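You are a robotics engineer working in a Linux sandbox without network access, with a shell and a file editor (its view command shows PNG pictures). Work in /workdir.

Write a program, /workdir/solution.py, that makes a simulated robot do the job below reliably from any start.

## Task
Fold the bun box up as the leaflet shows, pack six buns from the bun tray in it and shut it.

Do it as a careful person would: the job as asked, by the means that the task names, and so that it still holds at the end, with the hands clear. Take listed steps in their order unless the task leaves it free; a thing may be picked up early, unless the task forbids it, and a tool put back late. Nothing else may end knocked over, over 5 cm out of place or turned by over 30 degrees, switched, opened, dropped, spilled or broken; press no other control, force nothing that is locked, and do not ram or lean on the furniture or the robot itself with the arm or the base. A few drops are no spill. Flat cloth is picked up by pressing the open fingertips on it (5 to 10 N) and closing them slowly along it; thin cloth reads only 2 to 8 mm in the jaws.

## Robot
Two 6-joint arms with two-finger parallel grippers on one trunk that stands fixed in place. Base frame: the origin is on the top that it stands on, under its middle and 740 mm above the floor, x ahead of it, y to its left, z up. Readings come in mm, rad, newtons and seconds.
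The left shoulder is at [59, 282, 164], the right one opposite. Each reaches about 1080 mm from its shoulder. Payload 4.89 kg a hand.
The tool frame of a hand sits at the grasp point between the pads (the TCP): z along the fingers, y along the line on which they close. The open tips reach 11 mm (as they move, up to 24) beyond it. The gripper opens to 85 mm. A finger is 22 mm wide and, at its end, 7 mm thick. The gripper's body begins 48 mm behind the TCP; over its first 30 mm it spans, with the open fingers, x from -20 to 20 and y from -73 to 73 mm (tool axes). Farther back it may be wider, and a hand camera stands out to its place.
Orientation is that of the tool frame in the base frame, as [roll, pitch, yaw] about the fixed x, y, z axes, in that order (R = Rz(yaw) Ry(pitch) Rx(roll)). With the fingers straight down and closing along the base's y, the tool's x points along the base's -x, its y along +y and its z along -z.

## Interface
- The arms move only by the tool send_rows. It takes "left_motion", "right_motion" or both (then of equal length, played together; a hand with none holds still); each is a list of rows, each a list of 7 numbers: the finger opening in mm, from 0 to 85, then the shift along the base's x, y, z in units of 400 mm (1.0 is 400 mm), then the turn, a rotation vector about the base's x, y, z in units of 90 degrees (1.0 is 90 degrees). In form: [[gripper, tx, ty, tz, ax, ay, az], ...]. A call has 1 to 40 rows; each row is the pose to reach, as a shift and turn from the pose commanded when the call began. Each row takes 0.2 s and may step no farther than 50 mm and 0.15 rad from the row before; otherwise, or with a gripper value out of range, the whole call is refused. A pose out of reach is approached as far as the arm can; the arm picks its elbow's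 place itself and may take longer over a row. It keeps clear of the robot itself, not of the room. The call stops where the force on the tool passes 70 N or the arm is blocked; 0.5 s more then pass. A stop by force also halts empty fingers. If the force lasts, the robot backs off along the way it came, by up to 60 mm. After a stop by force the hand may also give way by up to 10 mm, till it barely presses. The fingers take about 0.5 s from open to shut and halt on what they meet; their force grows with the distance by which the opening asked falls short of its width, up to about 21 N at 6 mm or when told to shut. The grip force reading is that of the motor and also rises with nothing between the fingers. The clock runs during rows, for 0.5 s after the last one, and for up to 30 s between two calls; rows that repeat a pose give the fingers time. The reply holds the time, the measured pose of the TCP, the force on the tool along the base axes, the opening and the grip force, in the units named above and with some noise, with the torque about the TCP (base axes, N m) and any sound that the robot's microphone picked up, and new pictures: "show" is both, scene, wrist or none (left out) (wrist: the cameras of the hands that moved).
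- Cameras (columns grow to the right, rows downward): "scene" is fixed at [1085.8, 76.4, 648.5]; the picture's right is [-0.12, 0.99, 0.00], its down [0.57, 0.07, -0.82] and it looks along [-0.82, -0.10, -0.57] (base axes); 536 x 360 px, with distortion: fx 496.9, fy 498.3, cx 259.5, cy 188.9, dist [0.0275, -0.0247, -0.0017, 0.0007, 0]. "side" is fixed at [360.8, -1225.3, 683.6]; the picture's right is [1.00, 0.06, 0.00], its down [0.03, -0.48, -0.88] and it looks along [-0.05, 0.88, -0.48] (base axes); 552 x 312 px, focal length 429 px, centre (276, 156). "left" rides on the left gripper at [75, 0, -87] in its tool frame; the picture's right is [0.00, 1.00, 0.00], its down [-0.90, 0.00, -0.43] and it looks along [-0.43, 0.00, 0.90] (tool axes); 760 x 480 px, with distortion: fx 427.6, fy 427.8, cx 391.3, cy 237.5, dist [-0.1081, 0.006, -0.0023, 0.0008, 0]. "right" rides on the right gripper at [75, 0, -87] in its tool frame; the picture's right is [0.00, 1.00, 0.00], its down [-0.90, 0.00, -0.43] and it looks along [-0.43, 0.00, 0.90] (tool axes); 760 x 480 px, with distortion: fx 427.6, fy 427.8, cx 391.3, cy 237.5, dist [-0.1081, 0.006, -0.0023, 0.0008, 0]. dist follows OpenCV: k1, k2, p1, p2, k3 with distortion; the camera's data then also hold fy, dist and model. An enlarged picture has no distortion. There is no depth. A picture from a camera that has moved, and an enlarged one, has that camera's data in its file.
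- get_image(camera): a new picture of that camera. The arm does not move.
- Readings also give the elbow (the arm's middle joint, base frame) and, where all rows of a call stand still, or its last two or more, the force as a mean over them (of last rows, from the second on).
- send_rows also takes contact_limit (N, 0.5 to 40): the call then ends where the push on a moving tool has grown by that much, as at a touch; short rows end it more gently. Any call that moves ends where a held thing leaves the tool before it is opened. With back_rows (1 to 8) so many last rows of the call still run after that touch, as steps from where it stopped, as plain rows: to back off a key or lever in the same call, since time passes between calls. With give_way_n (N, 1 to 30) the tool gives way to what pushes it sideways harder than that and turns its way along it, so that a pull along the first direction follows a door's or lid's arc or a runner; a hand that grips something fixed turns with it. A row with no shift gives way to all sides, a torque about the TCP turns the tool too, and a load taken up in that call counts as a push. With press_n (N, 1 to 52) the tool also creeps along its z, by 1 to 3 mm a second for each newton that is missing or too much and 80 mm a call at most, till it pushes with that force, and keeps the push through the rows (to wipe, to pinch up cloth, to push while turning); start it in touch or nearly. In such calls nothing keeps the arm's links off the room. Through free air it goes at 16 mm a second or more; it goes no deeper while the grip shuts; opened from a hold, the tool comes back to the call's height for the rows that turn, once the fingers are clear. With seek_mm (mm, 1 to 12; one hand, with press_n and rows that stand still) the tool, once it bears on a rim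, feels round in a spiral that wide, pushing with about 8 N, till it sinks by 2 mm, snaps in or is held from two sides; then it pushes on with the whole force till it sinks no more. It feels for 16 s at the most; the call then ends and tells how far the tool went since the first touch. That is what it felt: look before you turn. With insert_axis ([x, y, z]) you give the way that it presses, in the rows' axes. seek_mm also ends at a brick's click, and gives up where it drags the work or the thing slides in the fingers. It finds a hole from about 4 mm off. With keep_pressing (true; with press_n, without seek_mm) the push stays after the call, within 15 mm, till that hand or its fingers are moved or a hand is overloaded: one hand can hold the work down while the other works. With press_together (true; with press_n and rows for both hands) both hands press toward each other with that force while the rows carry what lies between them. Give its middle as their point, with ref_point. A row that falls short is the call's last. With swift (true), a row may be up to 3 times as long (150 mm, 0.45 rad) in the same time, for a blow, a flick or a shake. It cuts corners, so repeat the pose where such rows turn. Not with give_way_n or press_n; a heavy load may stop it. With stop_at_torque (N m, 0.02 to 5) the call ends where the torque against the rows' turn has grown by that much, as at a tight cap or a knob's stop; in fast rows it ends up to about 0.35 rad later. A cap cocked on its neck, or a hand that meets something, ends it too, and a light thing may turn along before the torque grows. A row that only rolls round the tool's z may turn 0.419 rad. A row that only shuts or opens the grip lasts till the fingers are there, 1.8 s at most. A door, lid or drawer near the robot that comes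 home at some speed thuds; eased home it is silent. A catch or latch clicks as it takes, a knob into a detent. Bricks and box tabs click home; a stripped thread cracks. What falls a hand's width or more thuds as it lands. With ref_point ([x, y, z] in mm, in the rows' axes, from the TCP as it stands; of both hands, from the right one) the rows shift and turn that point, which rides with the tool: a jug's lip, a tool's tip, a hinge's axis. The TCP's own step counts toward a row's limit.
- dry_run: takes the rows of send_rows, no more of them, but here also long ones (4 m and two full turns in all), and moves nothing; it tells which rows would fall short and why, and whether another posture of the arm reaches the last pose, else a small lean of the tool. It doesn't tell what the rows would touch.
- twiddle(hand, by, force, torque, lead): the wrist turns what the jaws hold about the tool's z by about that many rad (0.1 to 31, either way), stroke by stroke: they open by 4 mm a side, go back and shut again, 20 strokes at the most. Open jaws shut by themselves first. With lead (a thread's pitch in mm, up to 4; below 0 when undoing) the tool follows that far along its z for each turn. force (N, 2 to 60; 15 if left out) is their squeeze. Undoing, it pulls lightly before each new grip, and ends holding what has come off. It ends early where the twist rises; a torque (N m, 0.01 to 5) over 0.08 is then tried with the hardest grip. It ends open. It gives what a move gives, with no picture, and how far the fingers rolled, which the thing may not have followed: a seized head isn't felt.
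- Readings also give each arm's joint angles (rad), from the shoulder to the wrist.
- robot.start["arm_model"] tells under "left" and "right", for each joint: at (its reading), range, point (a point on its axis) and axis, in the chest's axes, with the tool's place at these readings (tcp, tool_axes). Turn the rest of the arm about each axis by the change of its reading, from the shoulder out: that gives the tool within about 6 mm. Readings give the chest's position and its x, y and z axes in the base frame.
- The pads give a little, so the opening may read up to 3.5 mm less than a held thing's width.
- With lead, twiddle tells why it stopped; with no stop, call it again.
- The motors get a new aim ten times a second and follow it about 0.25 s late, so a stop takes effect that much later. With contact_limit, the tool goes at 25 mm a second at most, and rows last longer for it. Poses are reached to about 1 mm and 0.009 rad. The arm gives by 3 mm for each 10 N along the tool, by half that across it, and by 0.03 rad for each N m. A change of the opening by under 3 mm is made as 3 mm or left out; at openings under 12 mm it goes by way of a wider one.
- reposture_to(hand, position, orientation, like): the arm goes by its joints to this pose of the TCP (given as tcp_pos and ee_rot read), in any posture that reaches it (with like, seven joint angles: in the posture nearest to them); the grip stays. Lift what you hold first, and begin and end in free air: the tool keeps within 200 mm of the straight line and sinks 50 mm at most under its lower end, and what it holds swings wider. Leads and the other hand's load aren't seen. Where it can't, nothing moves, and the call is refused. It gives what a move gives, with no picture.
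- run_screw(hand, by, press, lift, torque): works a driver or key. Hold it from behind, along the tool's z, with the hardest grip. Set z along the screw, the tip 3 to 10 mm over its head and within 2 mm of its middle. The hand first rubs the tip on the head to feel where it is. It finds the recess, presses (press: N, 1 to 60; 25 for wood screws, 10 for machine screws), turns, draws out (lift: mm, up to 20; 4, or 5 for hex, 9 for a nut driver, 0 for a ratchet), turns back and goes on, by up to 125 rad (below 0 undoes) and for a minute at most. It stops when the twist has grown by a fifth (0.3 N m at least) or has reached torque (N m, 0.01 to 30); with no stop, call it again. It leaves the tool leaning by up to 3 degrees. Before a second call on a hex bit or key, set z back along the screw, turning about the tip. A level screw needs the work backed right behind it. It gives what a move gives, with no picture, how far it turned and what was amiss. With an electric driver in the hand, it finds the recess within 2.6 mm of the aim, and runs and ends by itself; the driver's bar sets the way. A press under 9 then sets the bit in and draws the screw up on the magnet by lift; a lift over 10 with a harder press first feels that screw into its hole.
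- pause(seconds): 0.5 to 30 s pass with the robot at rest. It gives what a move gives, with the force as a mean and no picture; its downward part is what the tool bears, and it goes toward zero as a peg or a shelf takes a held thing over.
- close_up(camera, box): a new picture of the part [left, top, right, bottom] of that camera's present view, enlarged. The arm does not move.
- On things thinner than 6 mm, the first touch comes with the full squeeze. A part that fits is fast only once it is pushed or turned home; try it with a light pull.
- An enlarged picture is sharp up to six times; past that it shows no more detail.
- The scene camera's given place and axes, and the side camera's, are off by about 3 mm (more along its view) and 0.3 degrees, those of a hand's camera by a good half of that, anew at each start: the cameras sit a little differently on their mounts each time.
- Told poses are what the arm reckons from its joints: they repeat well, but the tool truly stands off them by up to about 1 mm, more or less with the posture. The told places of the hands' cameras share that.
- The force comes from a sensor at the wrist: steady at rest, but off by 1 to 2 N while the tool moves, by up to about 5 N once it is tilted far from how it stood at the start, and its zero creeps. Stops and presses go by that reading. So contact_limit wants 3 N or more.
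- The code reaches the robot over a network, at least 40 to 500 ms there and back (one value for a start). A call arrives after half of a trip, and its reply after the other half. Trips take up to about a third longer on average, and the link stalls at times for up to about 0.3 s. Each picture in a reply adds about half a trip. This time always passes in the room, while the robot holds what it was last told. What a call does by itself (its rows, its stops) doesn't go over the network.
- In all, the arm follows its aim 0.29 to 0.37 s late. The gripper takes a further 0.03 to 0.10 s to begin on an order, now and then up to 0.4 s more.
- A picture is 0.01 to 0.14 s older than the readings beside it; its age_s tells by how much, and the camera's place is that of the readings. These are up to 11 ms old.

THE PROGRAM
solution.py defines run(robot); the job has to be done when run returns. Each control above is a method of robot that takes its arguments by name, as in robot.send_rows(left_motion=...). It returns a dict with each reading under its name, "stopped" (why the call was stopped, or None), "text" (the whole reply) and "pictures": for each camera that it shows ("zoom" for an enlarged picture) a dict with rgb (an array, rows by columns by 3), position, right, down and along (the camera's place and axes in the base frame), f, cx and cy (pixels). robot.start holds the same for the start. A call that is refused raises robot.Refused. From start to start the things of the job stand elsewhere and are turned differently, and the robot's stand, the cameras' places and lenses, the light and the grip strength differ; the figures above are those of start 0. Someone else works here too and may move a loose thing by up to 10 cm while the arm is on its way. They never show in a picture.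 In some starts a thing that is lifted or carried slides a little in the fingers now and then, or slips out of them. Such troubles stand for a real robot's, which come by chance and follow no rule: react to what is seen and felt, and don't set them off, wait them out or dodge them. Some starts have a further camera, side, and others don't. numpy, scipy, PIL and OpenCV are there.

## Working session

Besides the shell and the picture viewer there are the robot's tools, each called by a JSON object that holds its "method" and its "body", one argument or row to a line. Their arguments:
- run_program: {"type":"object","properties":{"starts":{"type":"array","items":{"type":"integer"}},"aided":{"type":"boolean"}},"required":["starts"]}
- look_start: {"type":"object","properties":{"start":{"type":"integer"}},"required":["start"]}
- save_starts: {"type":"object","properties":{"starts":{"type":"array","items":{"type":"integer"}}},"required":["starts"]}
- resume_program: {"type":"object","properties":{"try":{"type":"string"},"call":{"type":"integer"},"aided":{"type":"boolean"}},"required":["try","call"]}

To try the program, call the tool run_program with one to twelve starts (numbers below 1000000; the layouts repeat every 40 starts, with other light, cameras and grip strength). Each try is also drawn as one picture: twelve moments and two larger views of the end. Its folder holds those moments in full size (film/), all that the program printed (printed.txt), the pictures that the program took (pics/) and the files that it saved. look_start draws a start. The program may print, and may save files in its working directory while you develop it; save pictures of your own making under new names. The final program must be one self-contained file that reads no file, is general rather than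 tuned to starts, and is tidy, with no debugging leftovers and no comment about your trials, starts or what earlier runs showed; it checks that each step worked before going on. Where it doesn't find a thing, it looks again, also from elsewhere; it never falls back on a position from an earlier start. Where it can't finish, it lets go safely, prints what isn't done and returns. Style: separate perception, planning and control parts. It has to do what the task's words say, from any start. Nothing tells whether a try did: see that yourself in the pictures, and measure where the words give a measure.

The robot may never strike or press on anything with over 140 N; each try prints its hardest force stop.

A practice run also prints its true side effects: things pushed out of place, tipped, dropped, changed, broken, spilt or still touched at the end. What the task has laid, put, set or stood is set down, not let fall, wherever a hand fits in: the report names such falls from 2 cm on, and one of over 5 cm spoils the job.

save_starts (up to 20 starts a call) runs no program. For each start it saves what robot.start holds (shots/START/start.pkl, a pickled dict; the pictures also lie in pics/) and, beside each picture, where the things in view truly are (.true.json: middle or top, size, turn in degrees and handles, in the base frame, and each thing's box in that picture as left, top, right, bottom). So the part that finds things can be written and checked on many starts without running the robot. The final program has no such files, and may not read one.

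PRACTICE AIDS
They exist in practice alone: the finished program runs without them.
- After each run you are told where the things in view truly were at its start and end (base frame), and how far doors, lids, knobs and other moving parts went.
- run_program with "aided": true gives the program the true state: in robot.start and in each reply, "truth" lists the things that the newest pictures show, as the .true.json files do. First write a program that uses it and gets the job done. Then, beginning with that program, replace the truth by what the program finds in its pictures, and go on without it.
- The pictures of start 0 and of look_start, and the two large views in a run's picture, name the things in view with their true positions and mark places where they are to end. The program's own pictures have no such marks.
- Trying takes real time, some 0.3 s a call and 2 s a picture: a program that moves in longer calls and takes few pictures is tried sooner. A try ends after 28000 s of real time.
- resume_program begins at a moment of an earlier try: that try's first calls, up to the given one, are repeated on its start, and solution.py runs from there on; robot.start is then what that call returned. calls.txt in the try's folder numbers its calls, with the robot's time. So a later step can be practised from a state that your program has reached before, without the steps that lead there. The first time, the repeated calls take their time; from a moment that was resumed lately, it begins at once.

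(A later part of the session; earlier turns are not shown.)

```bash
cd /workdir && ls && wc -l src/*.py dev/*.py && cat src/00_head.py src/20_arm.py
```

```text
__pycache__
dev
last
mk
pics
runs
shots
solution.py
src
start0
tmp
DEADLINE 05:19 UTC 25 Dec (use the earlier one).
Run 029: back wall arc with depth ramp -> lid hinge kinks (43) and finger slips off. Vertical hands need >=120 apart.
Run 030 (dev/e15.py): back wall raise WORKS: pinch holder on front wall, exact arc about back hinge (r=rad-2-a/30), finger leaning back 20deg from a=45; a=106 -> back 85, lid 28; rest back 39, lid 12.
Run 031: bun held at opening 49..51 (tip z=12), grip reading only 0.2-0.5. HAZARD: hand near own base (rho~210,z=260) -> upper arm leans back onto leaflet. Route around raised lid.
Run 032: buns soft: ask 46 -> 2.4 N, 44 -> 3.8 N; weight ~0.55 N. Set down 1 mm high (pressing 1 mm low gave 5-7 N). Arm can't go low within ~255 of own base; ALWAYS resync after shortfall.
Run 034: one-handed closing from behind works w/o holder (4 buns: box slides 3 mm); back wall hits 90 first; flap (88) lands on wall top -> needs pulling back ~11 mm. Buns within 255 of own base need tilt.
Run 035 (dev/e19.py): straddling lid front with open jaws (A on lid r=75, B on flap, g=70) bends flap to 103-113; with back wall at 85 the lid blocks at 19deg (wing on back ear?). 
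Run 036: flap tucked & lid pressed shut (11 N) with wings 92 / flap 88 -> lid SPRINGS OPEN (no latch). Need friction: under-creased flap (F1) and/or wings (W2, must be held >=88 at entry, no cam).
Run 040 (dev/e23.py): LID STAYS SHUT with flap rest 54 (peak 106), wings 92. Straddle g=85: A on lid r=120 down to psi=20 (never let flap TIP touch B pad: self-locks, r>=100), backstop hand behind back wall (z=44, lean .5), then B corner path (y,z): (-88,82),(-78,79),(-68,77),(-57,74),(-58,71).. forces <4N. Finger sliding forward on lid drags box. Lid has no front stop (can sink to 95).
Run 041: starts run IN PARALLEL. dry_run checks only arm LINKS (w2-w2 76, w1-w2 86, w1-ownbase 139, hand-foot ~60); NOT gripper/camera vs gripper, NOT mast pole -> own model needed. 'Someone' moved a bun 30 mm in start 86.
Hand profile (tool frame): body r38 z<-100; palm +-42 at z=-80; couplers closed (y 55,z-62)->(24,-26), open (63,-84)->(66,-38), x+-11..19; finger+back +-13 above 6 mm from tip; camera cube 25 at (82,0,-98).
   76 src/00_head.py
  155 src/20_arm.py
   14 dev/e1.py
   33 dev/e10.py
   23 dev/e11.py
   13 dev/e12.py
   15 dev/e13.py
   16 dev/e14.py
   24 dev/e15.py
   24 dev/e16.py
   29 dev/e17.py
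   25 dev/e18.py
   30 dev/e19.py
   22 dev/e2.py
   23 dev/e20.py
   20 dev/e21.py
   31 dev/e22.py
   25 dev/e23.py
   36 dev/e24.py
   10 dev/e25.py
   13 dev/e3.py
   14 dev/e4.py
    5 dev/e5.py
   11 dev/e6.py
   23 dev/e7.py
   23 dev/e8.py
   17 dev/e9.py
   28 dev/kin.py
   83 dev/lib.py
    5 dev/log.py
  125 dev/ops.py
   43 dev/ops2.py
   20 dev/s1.py
 1054 total
"""Folds the bun box up, packs six buns in it and shuts it.

Lengths are in mm and angles in degrees. The parts, in this order: the models of the box and
the arms, perception, planning, control, and the job that ties them together.
"""
import itertools
from collections import namedtuple

import cv2
import numpy as np
from scipy.spatial.transform import Rotation

X, Y, UP = np.eye(3)
DOWN = -UP
HANDS = ('left', 'right')


class Trouble(Exception):
    """A step did not go as planned."""


def other(hand):
    return HANDS[hand == 'left']


def sin(degrees):
    return np.sin(np.radians(degrees))


def cos(degrees):
    return np.cos(np.radians(degrees))


def wrap(degrees):
    return (degrees + 180) % 360 - 180


def vec(*values):
    return np.array(values, float)


def dot(a, b):
    return np.einsum('...i,...i->...', a, b)


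def norm(v):
    return np.sqrt(dot(v, v))


def unit(v):
    v = np.asarray(v, float)
    return v / (norm(v)[..., None] + 1e-12)


def turn(axis, degrees):
    return Rotation.from_rotvec(unit(axis) * np.radians(degrees)).as_matrix()


def heading(degrees):
    return np.stack([cos(degrees), sin(degrees), 0 * np.asarray(degrees)], -1)


def yaw_matrix(degrees):
    x = heading(degrees)
    return np.stack([x, np.cross(UP, x), np.broadcast_to(UP, x.shape)], -1)


def to_world(spot, points):
    """Points of a frame that lies on the table at spot (x, y, yaw), in the base frame."""
    return np.asarray(points, float) @ yaw_matrix(spot[2]).T + vec(spot[0], spot[1], 0)


def to_local(spot, points):
    return (np.asarray(points, float) - vec(spot[0], spot[1], 0)) @ yaw_matrix(spot[2])


# ---------------------------------------------------------------- model: the arms

Pose = namedtuple('Pose', 'p R gap')
Capsules = namedtuple('Capsules', 'a b r')

SIDE = {'left': 1, 'right': -1}
SHOULDER = {hand: vec(60, 420 * side, 164) for hand, side in SIDE.items()}
UPPER_ARM, FOREARM, WRIST_OFFSET, WRIST_LINK, WRIST_TO_TCP = 425, 392.2, 133.3, 100, 242
CAMERA_TILT = 25.5

# The capsules of an arm: shoulder, upper arm, elbow, forearm, two wrist links, and from HAND on
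# the hand's body, palm, camera, two knuckles and, from FINGERS on, two fingers.
ARM_RADII = vec(66, 52, 58, 42, 48, 41, 40, 22, 21, 11, 11, 11, 11)
WRIST, HAND, FINGERS = 4, 6, 11


def capsules(*items):
    a, b, r = zip(*items)
    return Capsules(np.array(a, float), np.array(b, float), np.array(r, float))


def join(*groups):
    return Capsules(*(np.concatenate(field) for field in zip(*groups)))


def some(group, index):
    return Capsules(group.a[..., index, :], group.b[..., index, :], group.r[index])


MAST = capsules(((0, 0, 0), (0, 0, 900), 24), ((0, 0, 0), (0, 0, 25), 50),
                ((15, 0, 70), (-90, 0, 70), 35))
PEDESTAL = {hand: capsules((at - 164 * UP, at, 76)) for hand, at in SHOULDER.items()}


def clearance(one, two):
    """The least distance between two groups of capsules; both may come in batches."""
    a, b = one.a[..., :, None, :], two.a[..., None, :, :]
    u, v, w = one.b[..., :, None, :] - a, two.b[..., None, :, :] - b, a - b
    uu, uv, vv, uw, vw = dot(u, u) + 1e-6, dot(u, v), dot(v, v) + 1e-6, dot(u, w), dot(v, w)
    s = np.clip((uv * vw - vv * uw) / (uu * vv - uv * uv + 1e-3), 0, 1)
    t = np.clip((uv * s + vw) / vv, 0, 1)
    s = np.clip((uv * t - uw) / uu, 0, 1)
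    apart = norm(w + s[..., None] * u - t[..., None] * v)
    return (apart - one.r[:, None] - two.r).min((-1, -2))


def tip_reach(gap):
    """How far the fingertips stand out beyond the TCP at this opening."""
    return 24 + 57.15 * (np.sqrt(1 - (np.asarray(gap) / 114.3 - 0.0924) ** 2) - 0.9957)


def tool_axes(along, closing):
    z = unit(along)
    y = unit(closing - z * dot(closing, z))
    return np.column_stack([np.cross(y, z), y, z])


def tip_at(point, R, gap=0):
    return Pose(point - R[:, 2] * tip_reach(gap), R, gap)


def shifted(pose, by):
    return pose._replace(p=pose.p + by)


def stack(poses):
    return Pose(*(np.array(field, float) for field in zip(*poses)))


def placed(spot, pose):
    """Poses given in the box frame, in the base frame; a batch of spots adds a first axis."""
    spot = np.asarray(spot, float)
    spot = spot.reshape(spot.shape[:-1] + (1,) * np.ndim(pose.gap) + (3,))
    M = yaw_matrix(spot[..., 2])
    p = dot(M, pose.p[..., None, :]) + spot * vec(1, 1, 0)
    return Pose(p, M @ pose.R, pose.gap + 0 * p[..., 0])


def hand_segments(pose):
    """The two ends of each capsule from HAND on."""
    p, (x, y, z) = pose.p, np.moveaxis(pose.R, -1, 0)
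    gap = np.asarray(pose.gap, float)[..., None]
    wide = gap / 85
    ends = [(p - 255 * z, p - 135 * z), (p - 76 * z - 22 * y, p - 76 * z + 22 * y),
            (p + 82 * x - 98 * z, p + 45 * x - 116 * z)]
    ends += [(p + s * (52 + 13 * wide) * y - (62 + 22 * wide) * z,
              p + s * (22 + 44 * wide) * y - (26 + 12 * wide) * z) for s in (1, -1)]
    ends += [(p + s * (gap / 2 + 4) * y - (45 + 5 * wide) * z,
              p + s * (gap / 2 + 2) * y + (tip_reach(gap) - 10) * z) for s in (1, -1)]
    return ends


def as_capsules(ends, radii):
    return Capsules(*(np.stack(np.broadcast_arrays(*field), -2) for field in zip(*ends)), radii)


def hand_capsules(pose):
    return as_capsules(hand_segments(pose), ARM_RADII[HAND:])


def wrist_axes(hand, p, z):
    """The wrist's centre from the shoulder, the arm's plane and the axis of the fifth joint."""
    side = SIDE[hand]
    wrist = p - WRIST_TO_TCP * z - SHOULDER[hand]
    out = np.maximum(norm(wrist[..., :2]), WRIST_OFFSET + 1)
    swing = np.degrees(np.arctan2(wrist[..., 1], wrist[..., 0])
                       + side * np.arcsin(WRIST_OFFSET / out))
    ahead = heading(swing)
    inward = side * np.cross(ahead, UP)
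    return wrist, swing, ahead, inward, side * unit(np.cross(inward, z))


class Arm:
    """The joint angles and the capsules of an arm at a pose, or at a batch of poses."""

    def __init__(self, hand, pose):
        z, x = pose.R[..., 2], pose.R[..., 0]
        wrist, self.swing, ahead, inward, fifth = wrist_axes(hand, pose.p, z)
        span = wrist - WRIST_LINK * fifth
        far, high = dot(span, ahead), span[..., 2]
        self.bend = np.degrees(np.arccos(np.clip(
            (far ** 2 + high ** 2 - UPPER_ARM ** 2 - FOREARM ** 2) / (2 * UPPER_ARM * FOREARM),
            -1, 1)))
        self.lean = np.degrees(np.arctan2(far, high) - np.arctan2(
            FOREARM * sin(self.bend), UPPER_ARM + FOREARM * cos(self.bend)))
        self.roll = np.degrees(np.arctan2(dot(np.cross(fifth, x), z), -dot(fifth, x)))
        base = SHOULDER[hand]
        elbow = base + UPPER_ARM * (ahead * sin(self.lean)[..., None]
                                    + UP * cos(self.lean)[..., None])
        centre = base + wrist
        first = centre - WRIST_LINK * fifth - WRIST_OFFSET * inward
        ends = [(base + 38 * inward, base + 150 * inward),
                (base + 138 * inward, elbow + 138 * inward),
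                (elbow + 20 * inward, elbow + 145 * inward), (elbow, first),
                (first, first + 110 * inward), (centre - 122 * fifth, centre)]
        self.hand = hand
        self.body = as_capsules(ends + hand_segments(pose), ARM_RADII)

    def own_margin(self):
        """How far the arm is from its joints' ends and from its own pedestal and shoulder."""
        joints = np.minimum.reduce([2 * (168 - abs(self.roll)), 3 * (160 - self.bend),
                                    self.bend - 15, 130 - abs(self.swing)])
        return np.minimum.reduce([
            joints,
            clearance(some(self.body, slice(WRIST, None)), PEDESTAL[self.hand]) - 16,
            clearance(some(self.body, slice(WRIST + 1, None)), some(self.body, slice(2))) - 20])


def rolled(hand, p, z, roll):
    """The tool's axes, given its z and the angle of the last joint."""
    fifth = wrist_axes(hand, p, z)[4]
    x = np.cross(z, fifth) * sin(roll)[..., None] - fifth * cos(roll)[..., None]
    return np.stack([x, np.cross(z, x), z], -1)
```

```bash
cd /workdir && cat dev/lib.py dev/ops.py dev/ops2.py
```

```text
import time,builtins
_t0=time.time()
_log=open('log.txt','w')
def print(*a): builtins.print(*a,file=_log,flush=True)
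import numpy as np
import cv2
from scipy.spatial.transform import Rotation as Rot

def unit(v):
    v=np.asarray(v,float); return v/np.linalg.norm(v)
def rotv(axis,deg):
    return Rot.from_rotvec(unit(axis)*np.radians(deg)).as_matrix()
def tool(z,y):
    z=unit(z); y=np.asarray(y,float); y=unit(y-z*(y@z)); return np.column_stack([np.cross(y,z),y,z])
DOWN=np.array([0,0,-1.]); UP=-DOWN

class Bot:
    def __init__(s,robot):
        s.r=robot; s.last=robot.start; s.grip={}; s.cmd={}
        for h in('left','right'):
            s.grip[h]=min(85,max(0,s.last[h+'_finger_gap'])); s.cmd[h]=s.pose(h)
    def pose(s,h):
        return np.array(s.last[h+'_tcp_pos'],float),Rot.from_euler('xyz',s.last[h+'_ee_rot']).as_matrix()
    def force(s,h): return np.array(s.last[h+'_force'])
    def sync(s,h): s.cmd[h]=s.pose(h)
    def interp(s,h,way,step,turn):
        p0,R0=s.cmd[h]; g0=s.grip[h]; out=[]
        for w in way:
            p,R,g=(list(w)+[None,None])[:3]
            p=p0 if p is None else np.asarray(p,float); R=R0 if R is None else R; g=g0 if g is None else g
            rv=Rot.from_matrix(R@R0.T).as_rotvec()
            n=max(1,int(np.ceil(max(np.linalg.norm(p-p0)/step,np.linalg.norm(rv)/turn)-1e-6)))
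            for i in range(1,n+1):
                out.append((p0+(p-p0)*i/n,Rot.from_rotvec(rv*i/n).as_matrix()@R0,g))
            p0,R0,g0=p,R,g
        return out
    def rows(s,h,pts):
        p0,R0=s.cmd[h]
        return [[float(g)]+list(map(float,(p-p0)/400))+list(map(float,Rot.from_matrix(R@R0.T).as_rotvec()/(np.pi/2))) for p,R,g in pts]
    def go(s,left=None,right=None,step=45,turn=0.14,tag='',free=0,**kw):
        paths={h:s.interp(h,w,step,turn) for h,w in(('left',left),('right',right)) if w}
        n=max(len(v) for v in paths.values())
        for v in paths.values(): v+= [v[-1]]*(n-len(v))
        i=0
        while i<n:
            m=min(40,n-i)
            for h,v in paths.items():
                for j in range(1,m):
                    if Rot.from_matrix(v[i+j][1]@s.cmd[h][1].T).magnitude()>2.6: m=j;break
            k=dict(kw)
            if i+m<n: k.pop('show',None)
            s.last=r=s.r.send_rows(**{h+'_motion':s.rows(h,v[i:i+m]) for h,v in paths.items()},**k)
            for h,v in paths.items():
                s.cmd[h]=v[i+m-1][:2]; s.grip[h]=v[i+m-1][2]
                if r['stopped'] or 'out of reach' in r['text'] or 'press_n' in kw or 'give_way_n' in kw: s.sync(h)
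                elif free:
                    p,R=s.pose(h); s.cmd[h]=(s.cmd[h][0]+free*(p-s.cmd[h][0]),s.cmd[h][1] if free<1 else R)
            i+=m
            if r['stopped']: break
        for h in paths: s.say(h,tag,paths[h][-1])
        return r
    def mv(s,h,*way,**kw): return s.go(**{h:list(way)},**kw)
    def say(s,h,tag='',goal=None):
        r=s.last;p,R=s.pose(h)
        e='' if goal is None else f"err {np.round(p-goal[0],1)} {np.degrees(Rot.from_matrix(R@goal[1].T).magnitude()):.1f}deg"
        extra=[l for l in r['text'].split('\n') if not l.startswith(('left_','right_','chest','clock','left joints','right joints','stops so far'))]
        print(f"[{r['clock']:.0f}|{time.time()-_t0:.0f}] {tag} {h[0]} p{np.round(p,1)} {e} F{r[h+'_force']} O{r[('left' if h=='right' else 'right')+'_force']} gap {r[h+'_finger_gap']}/{r[h+'_finger_force']}",(r['stopped'] or '')[:90],' | '.join(l for l in extra if l!=r['stopped'])[:300])
def truth(r,name):
    for t in r.get('truth',[]):
        if t['name']==name: return t
def angles(r,tag=''):
    T=r.get('truth',[])
    b=truth(r,'bun box')
    print('   T',tag,b and (b['centre'],b['yaw'],b['tilt']),{t['name'][8:]:t['now'] for t in T if 'now' in t and t['name'].startswith('bun box') and abs(t['now'])>0.15})
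class Frame:
    def __init__(s,c,yaw):
        a=np.radians(yaw); s.o=np.array([c[0],c[1],0.]); s.yaw=yaw
        s.R=np.array([[np.cos(a),-np.sin(a),0],[np.sin(a),np.cos(a),0],[0,0,1]]); s.x,s.y=s.R[:,0],s.R[:,1]
    def P(s,x,y,z): return s.o+s.R@np.array([x,y,z],float)
    def V(s,x,y,z): return s.R@np.array([x,y,z],float)
    def loc(s,p): return s.R.T@(np.asarray(p)-s.o)
def look(b,cam='scene'):
    r=b.r.get_image(camera=cam); angles(r,cam); return r
sd,cd=lambda a:np.sin(np.radians(a)),lambda a:np.cos(np.radians(a))
TIP=24.
def frame(b,cam='scene'):
    r=look(b,cam); t=truth(r,'bun box'); return Frame(t['centre'],t['yaw'])
def nearest(b,h,R):
    R2=R@rotv([0,0,1],180); c=tool(DOWN,[0,1,0])
    return R if np.trace(R@c.T)>=np.trace(R2@c.T) else R2
def tip(p,R,g=0): return (p-R[:,2]*TIP,R,g)
def travel(b,h,p,R,g=0,z=125):
    q=b.cmd[h][0]
    t=tip(p,R,g)[0]
    q1=np.r_[q[:2],max(q[2],z)]
    b.mv(h,(q1,),*swing(h,q1,b.cmd[h][1],np.r_[t[:2],max(t[2],z)],R,g),(t+UP*8,),(t,),free=1,tag='travel')
def hold(b,h,p,R,n=25):
    travel(b,h,p+UP*6,R)
    b.mv(h,*[(None,)]*4,press_n=n,keep_pressing=True,tag='hold')
def lift(b,h,z=125,d=(0,0,0)):
    q=b.cmd[h][0]
    b.mv(h,(q+UP*8,),(np.r_[q[:2],max(z,q[2])],),(np.r_[q[:2],max(z,q[2])]+d,),free=1,tag='lift')
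def find_edge(b,h,edge,out,R,half):
    """returns the leading lower corner of the finger at touch with the edge"""
    o=R[:,2]*TIP-out*half
    travel(b,h,edge+out*(half+7)+UP*4,R)
    b.mv(h,(edge+out*7-UP*2.5-o,),contact_limit=3,step=3,tag='table')
    p=b.pose(h)[0]
    b.mv(h,(p-out*16,),contact_limit=4,step=2,tag='edge')
    c=b.pose(h)[0]+o; c[2]=p[2]+o[2]
    print('   edge found',(c-edge)@out,c[2])
    return c,o
def side(b,F,sg,h,peak=146,narrow=True,dwell=10):
    out=F.x*sg
    R=nearest(b,h,tool(DOWN,F.y if narrow else F.x)); half=11 if narrow else 7
    c,o=find_edge(b,h,F.P(sg*150,0,0),out,R,half)
    H=c-out*50.5+UP*1.3
    pre=2.5
    def pt(a,r): return H+r*(out*cd(a)+UP*sd(a))+1.3*(out*sd(a)-UP*cd(a))-o
    way=[(pt(0,50.5-pre),),(None,)]+[(pt(a,50.5-pre-min(a,90)/90*1.0),) for a in np.r_[4,8,np.linspace(14,peak,23)]]
    b.mv(h,*way,(None,),step=6,tag='arc',show='scene');angles(b.last)
    if dwell: b.r.pause(seconds=dwell)
    b.mv(h,(pt(peak,47)+UP*30,),step=6);lift(b,h)
def ear(b,F,sx,sy,h,peak=155,dwell=10,stops=(),a0=-35):
    H=F.P(sx*99,sy*71,0); u=F.y*sy; v=-F.x*sx
    def pt(a,r=38,z=9):
        d=u*cd(a)+v*sd(a); n=u*sd(a)-v*cd(a)
        z_=unit(DOWN-n*0.1); am=np.clip(a,-20,90); x=(u*sd(am)-v*cd(am))*sgn; R=tool(z_,np.cross(z_,x))
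        return tip(H+d*r+n*(1.5+11*abs(n@R[:,0])+7*abs(n@R[:,1]))+UP*z,R)
    for sgn in(-1,1):
        if ok6(h,[pt(a) for a in range(a0,160,20)]): break
    p,R,_=pt(a0)
    travel(b,h,p+R[:,2]*TIP,R)
    for a1 in list(stops)+[peak]:
        b.mv(h,*[pt(a) for a in np.linspace(a0,a1,int((a1-a0)/7.5)+2)[1:]],(None,),(None,),step=9,tag=f'ear {a1}',show='scene');angles(b.last); a0=a1
    if dwell: b.r.pause(seconds=dwell)
    b.mv(h,*[pt(a) for a in np.linspace(peak,70,7)],(pt(70)[0]+UP*60,),step=15,show='scene');angles(b.last,f'rel {peak} {dwell}')

def reach(g): return 24+57.15*(np.sqrt(1-(g/114.3-.0924)**2)-.9957)
def front(b,F,h):
    pass
def front(b,F,h):
    out=-F.y
    for R in(tool(DOWN,F.y),tool(DOWN,-F.y)):
        if ok6(h,[(F.P(0,y,50),R) for y in(-200,-100,0)]) and R[:,0]@F.x*(1 if h=='left' else -1)>0: break
    c,o=find_edge(b,h,F.P(0,-182,0),out,R,7)
    y0=F.loc(c)[1]+182; print('y0',y0)
    def at(y,z,g=0,off=7):   # lower corner of the box-side finger
        return (F.P(0,y0+y-off-g/2,z+reach(g)),R,g)
    pre=2.5
    def A(a,r): return (-74-r*cd(a)-1.3*sd(a),1.3+r*sd(a)-1.3*cd(a))
    b.mv(h,at(*A(0,108-pre)),(None,),*[at(*A(a,108-pre-a/90*2)) for a in np.r_[2,4,np.linspace(7,45,10)]],(None,),step=9,tag='A45',show='scene');angles(b.last)
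    b.mv(h,*[at(*A(a,108-pre-a/90*2)) for a in np.linspace(50,90,9)],(None,),step=12,tag='A90',show='scene');angles(b.last)
    def B(a,r): return (-74+r*sd(a)-1.5*cd(a),52.5+r*cd(a)+1.5*sd(a))
    b.mv(h,*[at(*B(a,52-a/90*4)) for a in np.linspace(8,45,6)],(None,),step=12,tag='B45',show='scene');angles(b.last)
    b.mv(h,*[at(*B(a,52-a/90*4)) for a in np.linspace(52,80,5)],(None,),step=12,tag='B80',show='scene');angles(b.last)
    y,z=B(80,48.4)
    b.mv(h,*[at(y,z,g) for g in(12,22,32,42,46,46)],tag='open',show='scene');angles(b.last)
    for z,g in((50,46),(42,42),(34,36),(28,28),(24,20),(22,14),(20,0)):
        gg=max(g,10)
        b.mv(h,(F.P(0,y0-76+gg/2,z+reach(gg)),R,g),(None,),step=4,tag=f'down {z} {g}',show='scene');angles(b.last)
        if b.force(h)[2]>30: break
    b.mv(h,(None,None,35),(None,),show='scene');angles(b.last)
    lift(b,h); look(b)

def holder(b,F,h,x,y,away,n=25):
    z=unit(DOWN-unit(away)*0.15); p=F.P(x,y,0)
    Rs=[tool(z,F.y),tool(z,-F.y)]; Rs.sort(key=lambda R:-R[:,0]@away)
    hold(b,h,p,[R for R in Rs if abs(j6(h,p,R))<165][0],n)
def pick6(h,p,Rs,pref):
    Rs=sorted(Rs,key=lambda R:-R[:,0]@pref)
    return [R for R in Rs if abs(j6(h,p,R))<160][0]
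def fold(b,h,H0,out,rad,peak,cam,dwell=10,narrow=True):
    along=np.cross(UP,out); y=along if narrow else out
    R=pick6(h,H0,[tool(DOWN,y),tool(DOWN,-y)],cam); half=11 if narrow else 7
    c,o=find_edge(b,h,H0+out*rad,out,R,half)
    H=c-out*rad+UP*1.3
    pre=2.5
    def pt(a,r): return H+r*(out*cd(a)+UP*sd(a))+1.3*(out*sd(a)-UP*cd(a))-o
    way=[(pt(0,rad-pre),),(None,)]+[(pt(a,rad-pre-min(a,90)/90*1.0),) for a in np.r_[4,8,np.linspace(14,peak,23)]]
    b.mv(h,*way,(None,),step=6,tag='arc',show='scene');angles(b.last)
    if dwell: b.r.pause(seconds=dwell)
    b.mv(h,*[(pt(a,rad-3),) for a in np.linspace(peak,100,6)],(pt(100,rad+10),),step=12);lift(b,h)
def drag(b,F,h,at,F2,n=12,g=60):
    R=pick6(h,F.P(*at,0),[tool(DOWN,F.x),tool(DOWN,-F.x)],F.y)
    travel(b,h,F.P(*at,7-24+reach(g)),R,g)
    b.mv(h,*[(None,)]*4,press_n=n,tag='press')
    p,R=b.cmd[h]; T=F2.R@F.R.T
    b.mv(h,(F2.o+T@(p-F.o),T@R),step=12,turn=.07,press_n=n,tag='drag')
    lift(b,h)
def carry(b,F,h,F2,at=(0,-70.5),axis='y'):
    a=F.y if axis=='y' else F.x
    R=pick6(h,F.P(*at,0),[tool(DOWN,a),tool(DOWN,-a)],-F.x)
    travel(b,h,F.P(*at,28),R,36)
    b.mv(h,(None,None,0),(None,),tag='grip')
    p,R=b.cmd[h]; T=F2.R@F.R.T
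    b.mv(h,(F2.o+T@(p-F.o),T@R),step=15,turn=.07,tag='carry')
    b.mv(h,(None,None,36));lift(b,h)
def back(b,F,h,x):
    R=pick6(h,F.P(x,263,0),[tool(DOWN,F.y),tool(DOWN,-F.y)],F.x*np.sign(x))
    R=pick6(h,F.P(x,263,0),[tool(DOWN,F.x),tool(DOWN,-F.x)],F.y) if 0 else R
    c,o=find_edge(b,h,F.P(x,264.5,0),F.y,R,7)
    H=F.P(x,74,1.3); rad=(c-H)@F.y; print('rad',rad)
    def pt(a,r): return H+r*(F.y*cd(a)+UP*sd(a))+1.3*(F.y*sd(a)-UP*cd(a))-o
    b.mv(h,(pt(0,rad-1.5),),(None,),*[(pt(a,rad-1.5-a/60),) for a in np.r_[1,2,np.linspace(4,45,12)]],(None,),step=15,tag='b45',show='scene');angles(b.last)
    b.mv(h,*[(pt(a,rad-1.5-a/60),) for a in np.linspace(49,100,13)],(None,),step=15,tag='b100',show='scene');angles(b.last)
    b.r.pause(seconds=10)
    b.mv(h,*[(pt(a,rad-3),) for a in np.linspace(96,45,12)],(pt(45,rad+15),),step=20,tag='rel',show='scene');angles(b.last)
def both(b,tag=''):
    T={}
    for cam in('scene','side'):
        r=b.r.get_image(camera=cam)
        for t in r.get('truth',[]): T[t['name']]=t
    x=T.get('bun box')
    print('   T',tag,x and (x['centre'],x['yaw'],x['tilt']),{k[8:]:t['now'] for k,t in T.items() if 'now' in t and ('lid' in k or 'back' in k)})
def lidpose(F,x,be,ph,r,lean,R0,gap=0):
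    th=be+ph; R=rotv(F.x,-lean)@R0
    n=F.V(0,sd(th),-cd(th))
    P=F.P(x,74+50.5*cd(be)+r*cd(th),1.5+50.5*sd(be)+r*sd(th))
    return tip(P+n*(1.5+gap+11*abs(n@R[:,0])+7*abs(n@R[:,1])),R)
def holder2(b,F,h,x,y,away,tilt,n=25):
    away=unit(away); z=unit(DOWN-away*np.tan(tilt)); p=F.P(x,y,0)
    R=tool(z,np.cross(z,away))
    hold(b,h,p,R,n)
def raise_back(b,F,h,x=-10):
    R=pick6(h,F.P(x,263,0),[tool(DOWN,F.x),tool(DOWN,-F.x)],F.y)
    o=R[:,2]*TIP-F.y*11
    travel(b,h,F.P(x,300+11,4),R)
    b.mv(h,(F.P(x,272,1.5)-o,),(F.P(x,271,.4)-o,),step=6,tag='bend')
    b.mv(h,(F.P(x,255,.4)-o,),contact_limit=4,step=2,tag='edge')
    c=b.pose(h)[0]+o
    H=F.P(x,74,1.3); rad=(c-H)@F.y; print('rad',rad)
    def pt(a,r):
        t=np.interp(a,[0,10,45],[0,0,20]); Rt=rotv(F.x,-t)@R
        o=Rt[:,2]*TIP-(rotv(F.x,-t)@F.y)*11
        return (H+r*(F.y*cd(a)+UP*sd(a))+1.3*(F.y*sd(a)-UP*cd(a))-o,Rt)
    b.mv(h,pt(0,rad-2),(None,),*[pt(a,rad-2-a/30) for a in np.r_[1,2,np.linspace(4,106,27)]],(None,),step=15,tag='b106');both(b)
    b.r.pause(seconds=10)
    b.mv(h,*[pt(a,rad-5) for a in np.linspace(102,50,14)],pt(50,rad+15),step=20,tag='rel');both(b)
    lift(b,h,z=260)
def pack(b,F,h,pairs):
    for p,(x,y) in pairs:
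        p=np.r_[p,0.]
        d=F.V(1,1,0) if x*y<=0 else F.V(1,-1,0)
        R=pick6(h,p,[tool(DOWN,d),tool(DOWN,-d)],np.array([-1.,0,0]))
        q=np.r_[p[:2],12+reach(52)]
        via=F.P(130,-40,130)
        b.mv(h,(via,),*swing(h,via,b.cmd[h][1],q+UP*100,R,70),(q,),(None,None,46),(None,),(None,),tag='above')
        t=F.P(x,y,12+reach(52)+.5)
        b.mv(h,(q+UP*90,),(via,),(np.r_[t[:2],q[2]+80],),(t+UP*10,),step=30,tag='over');b.mv(h,(t,),step=5,tag='set')
        b.mv(h,(None,None,57),(None,),(t+UP*100,),tag='open')
```

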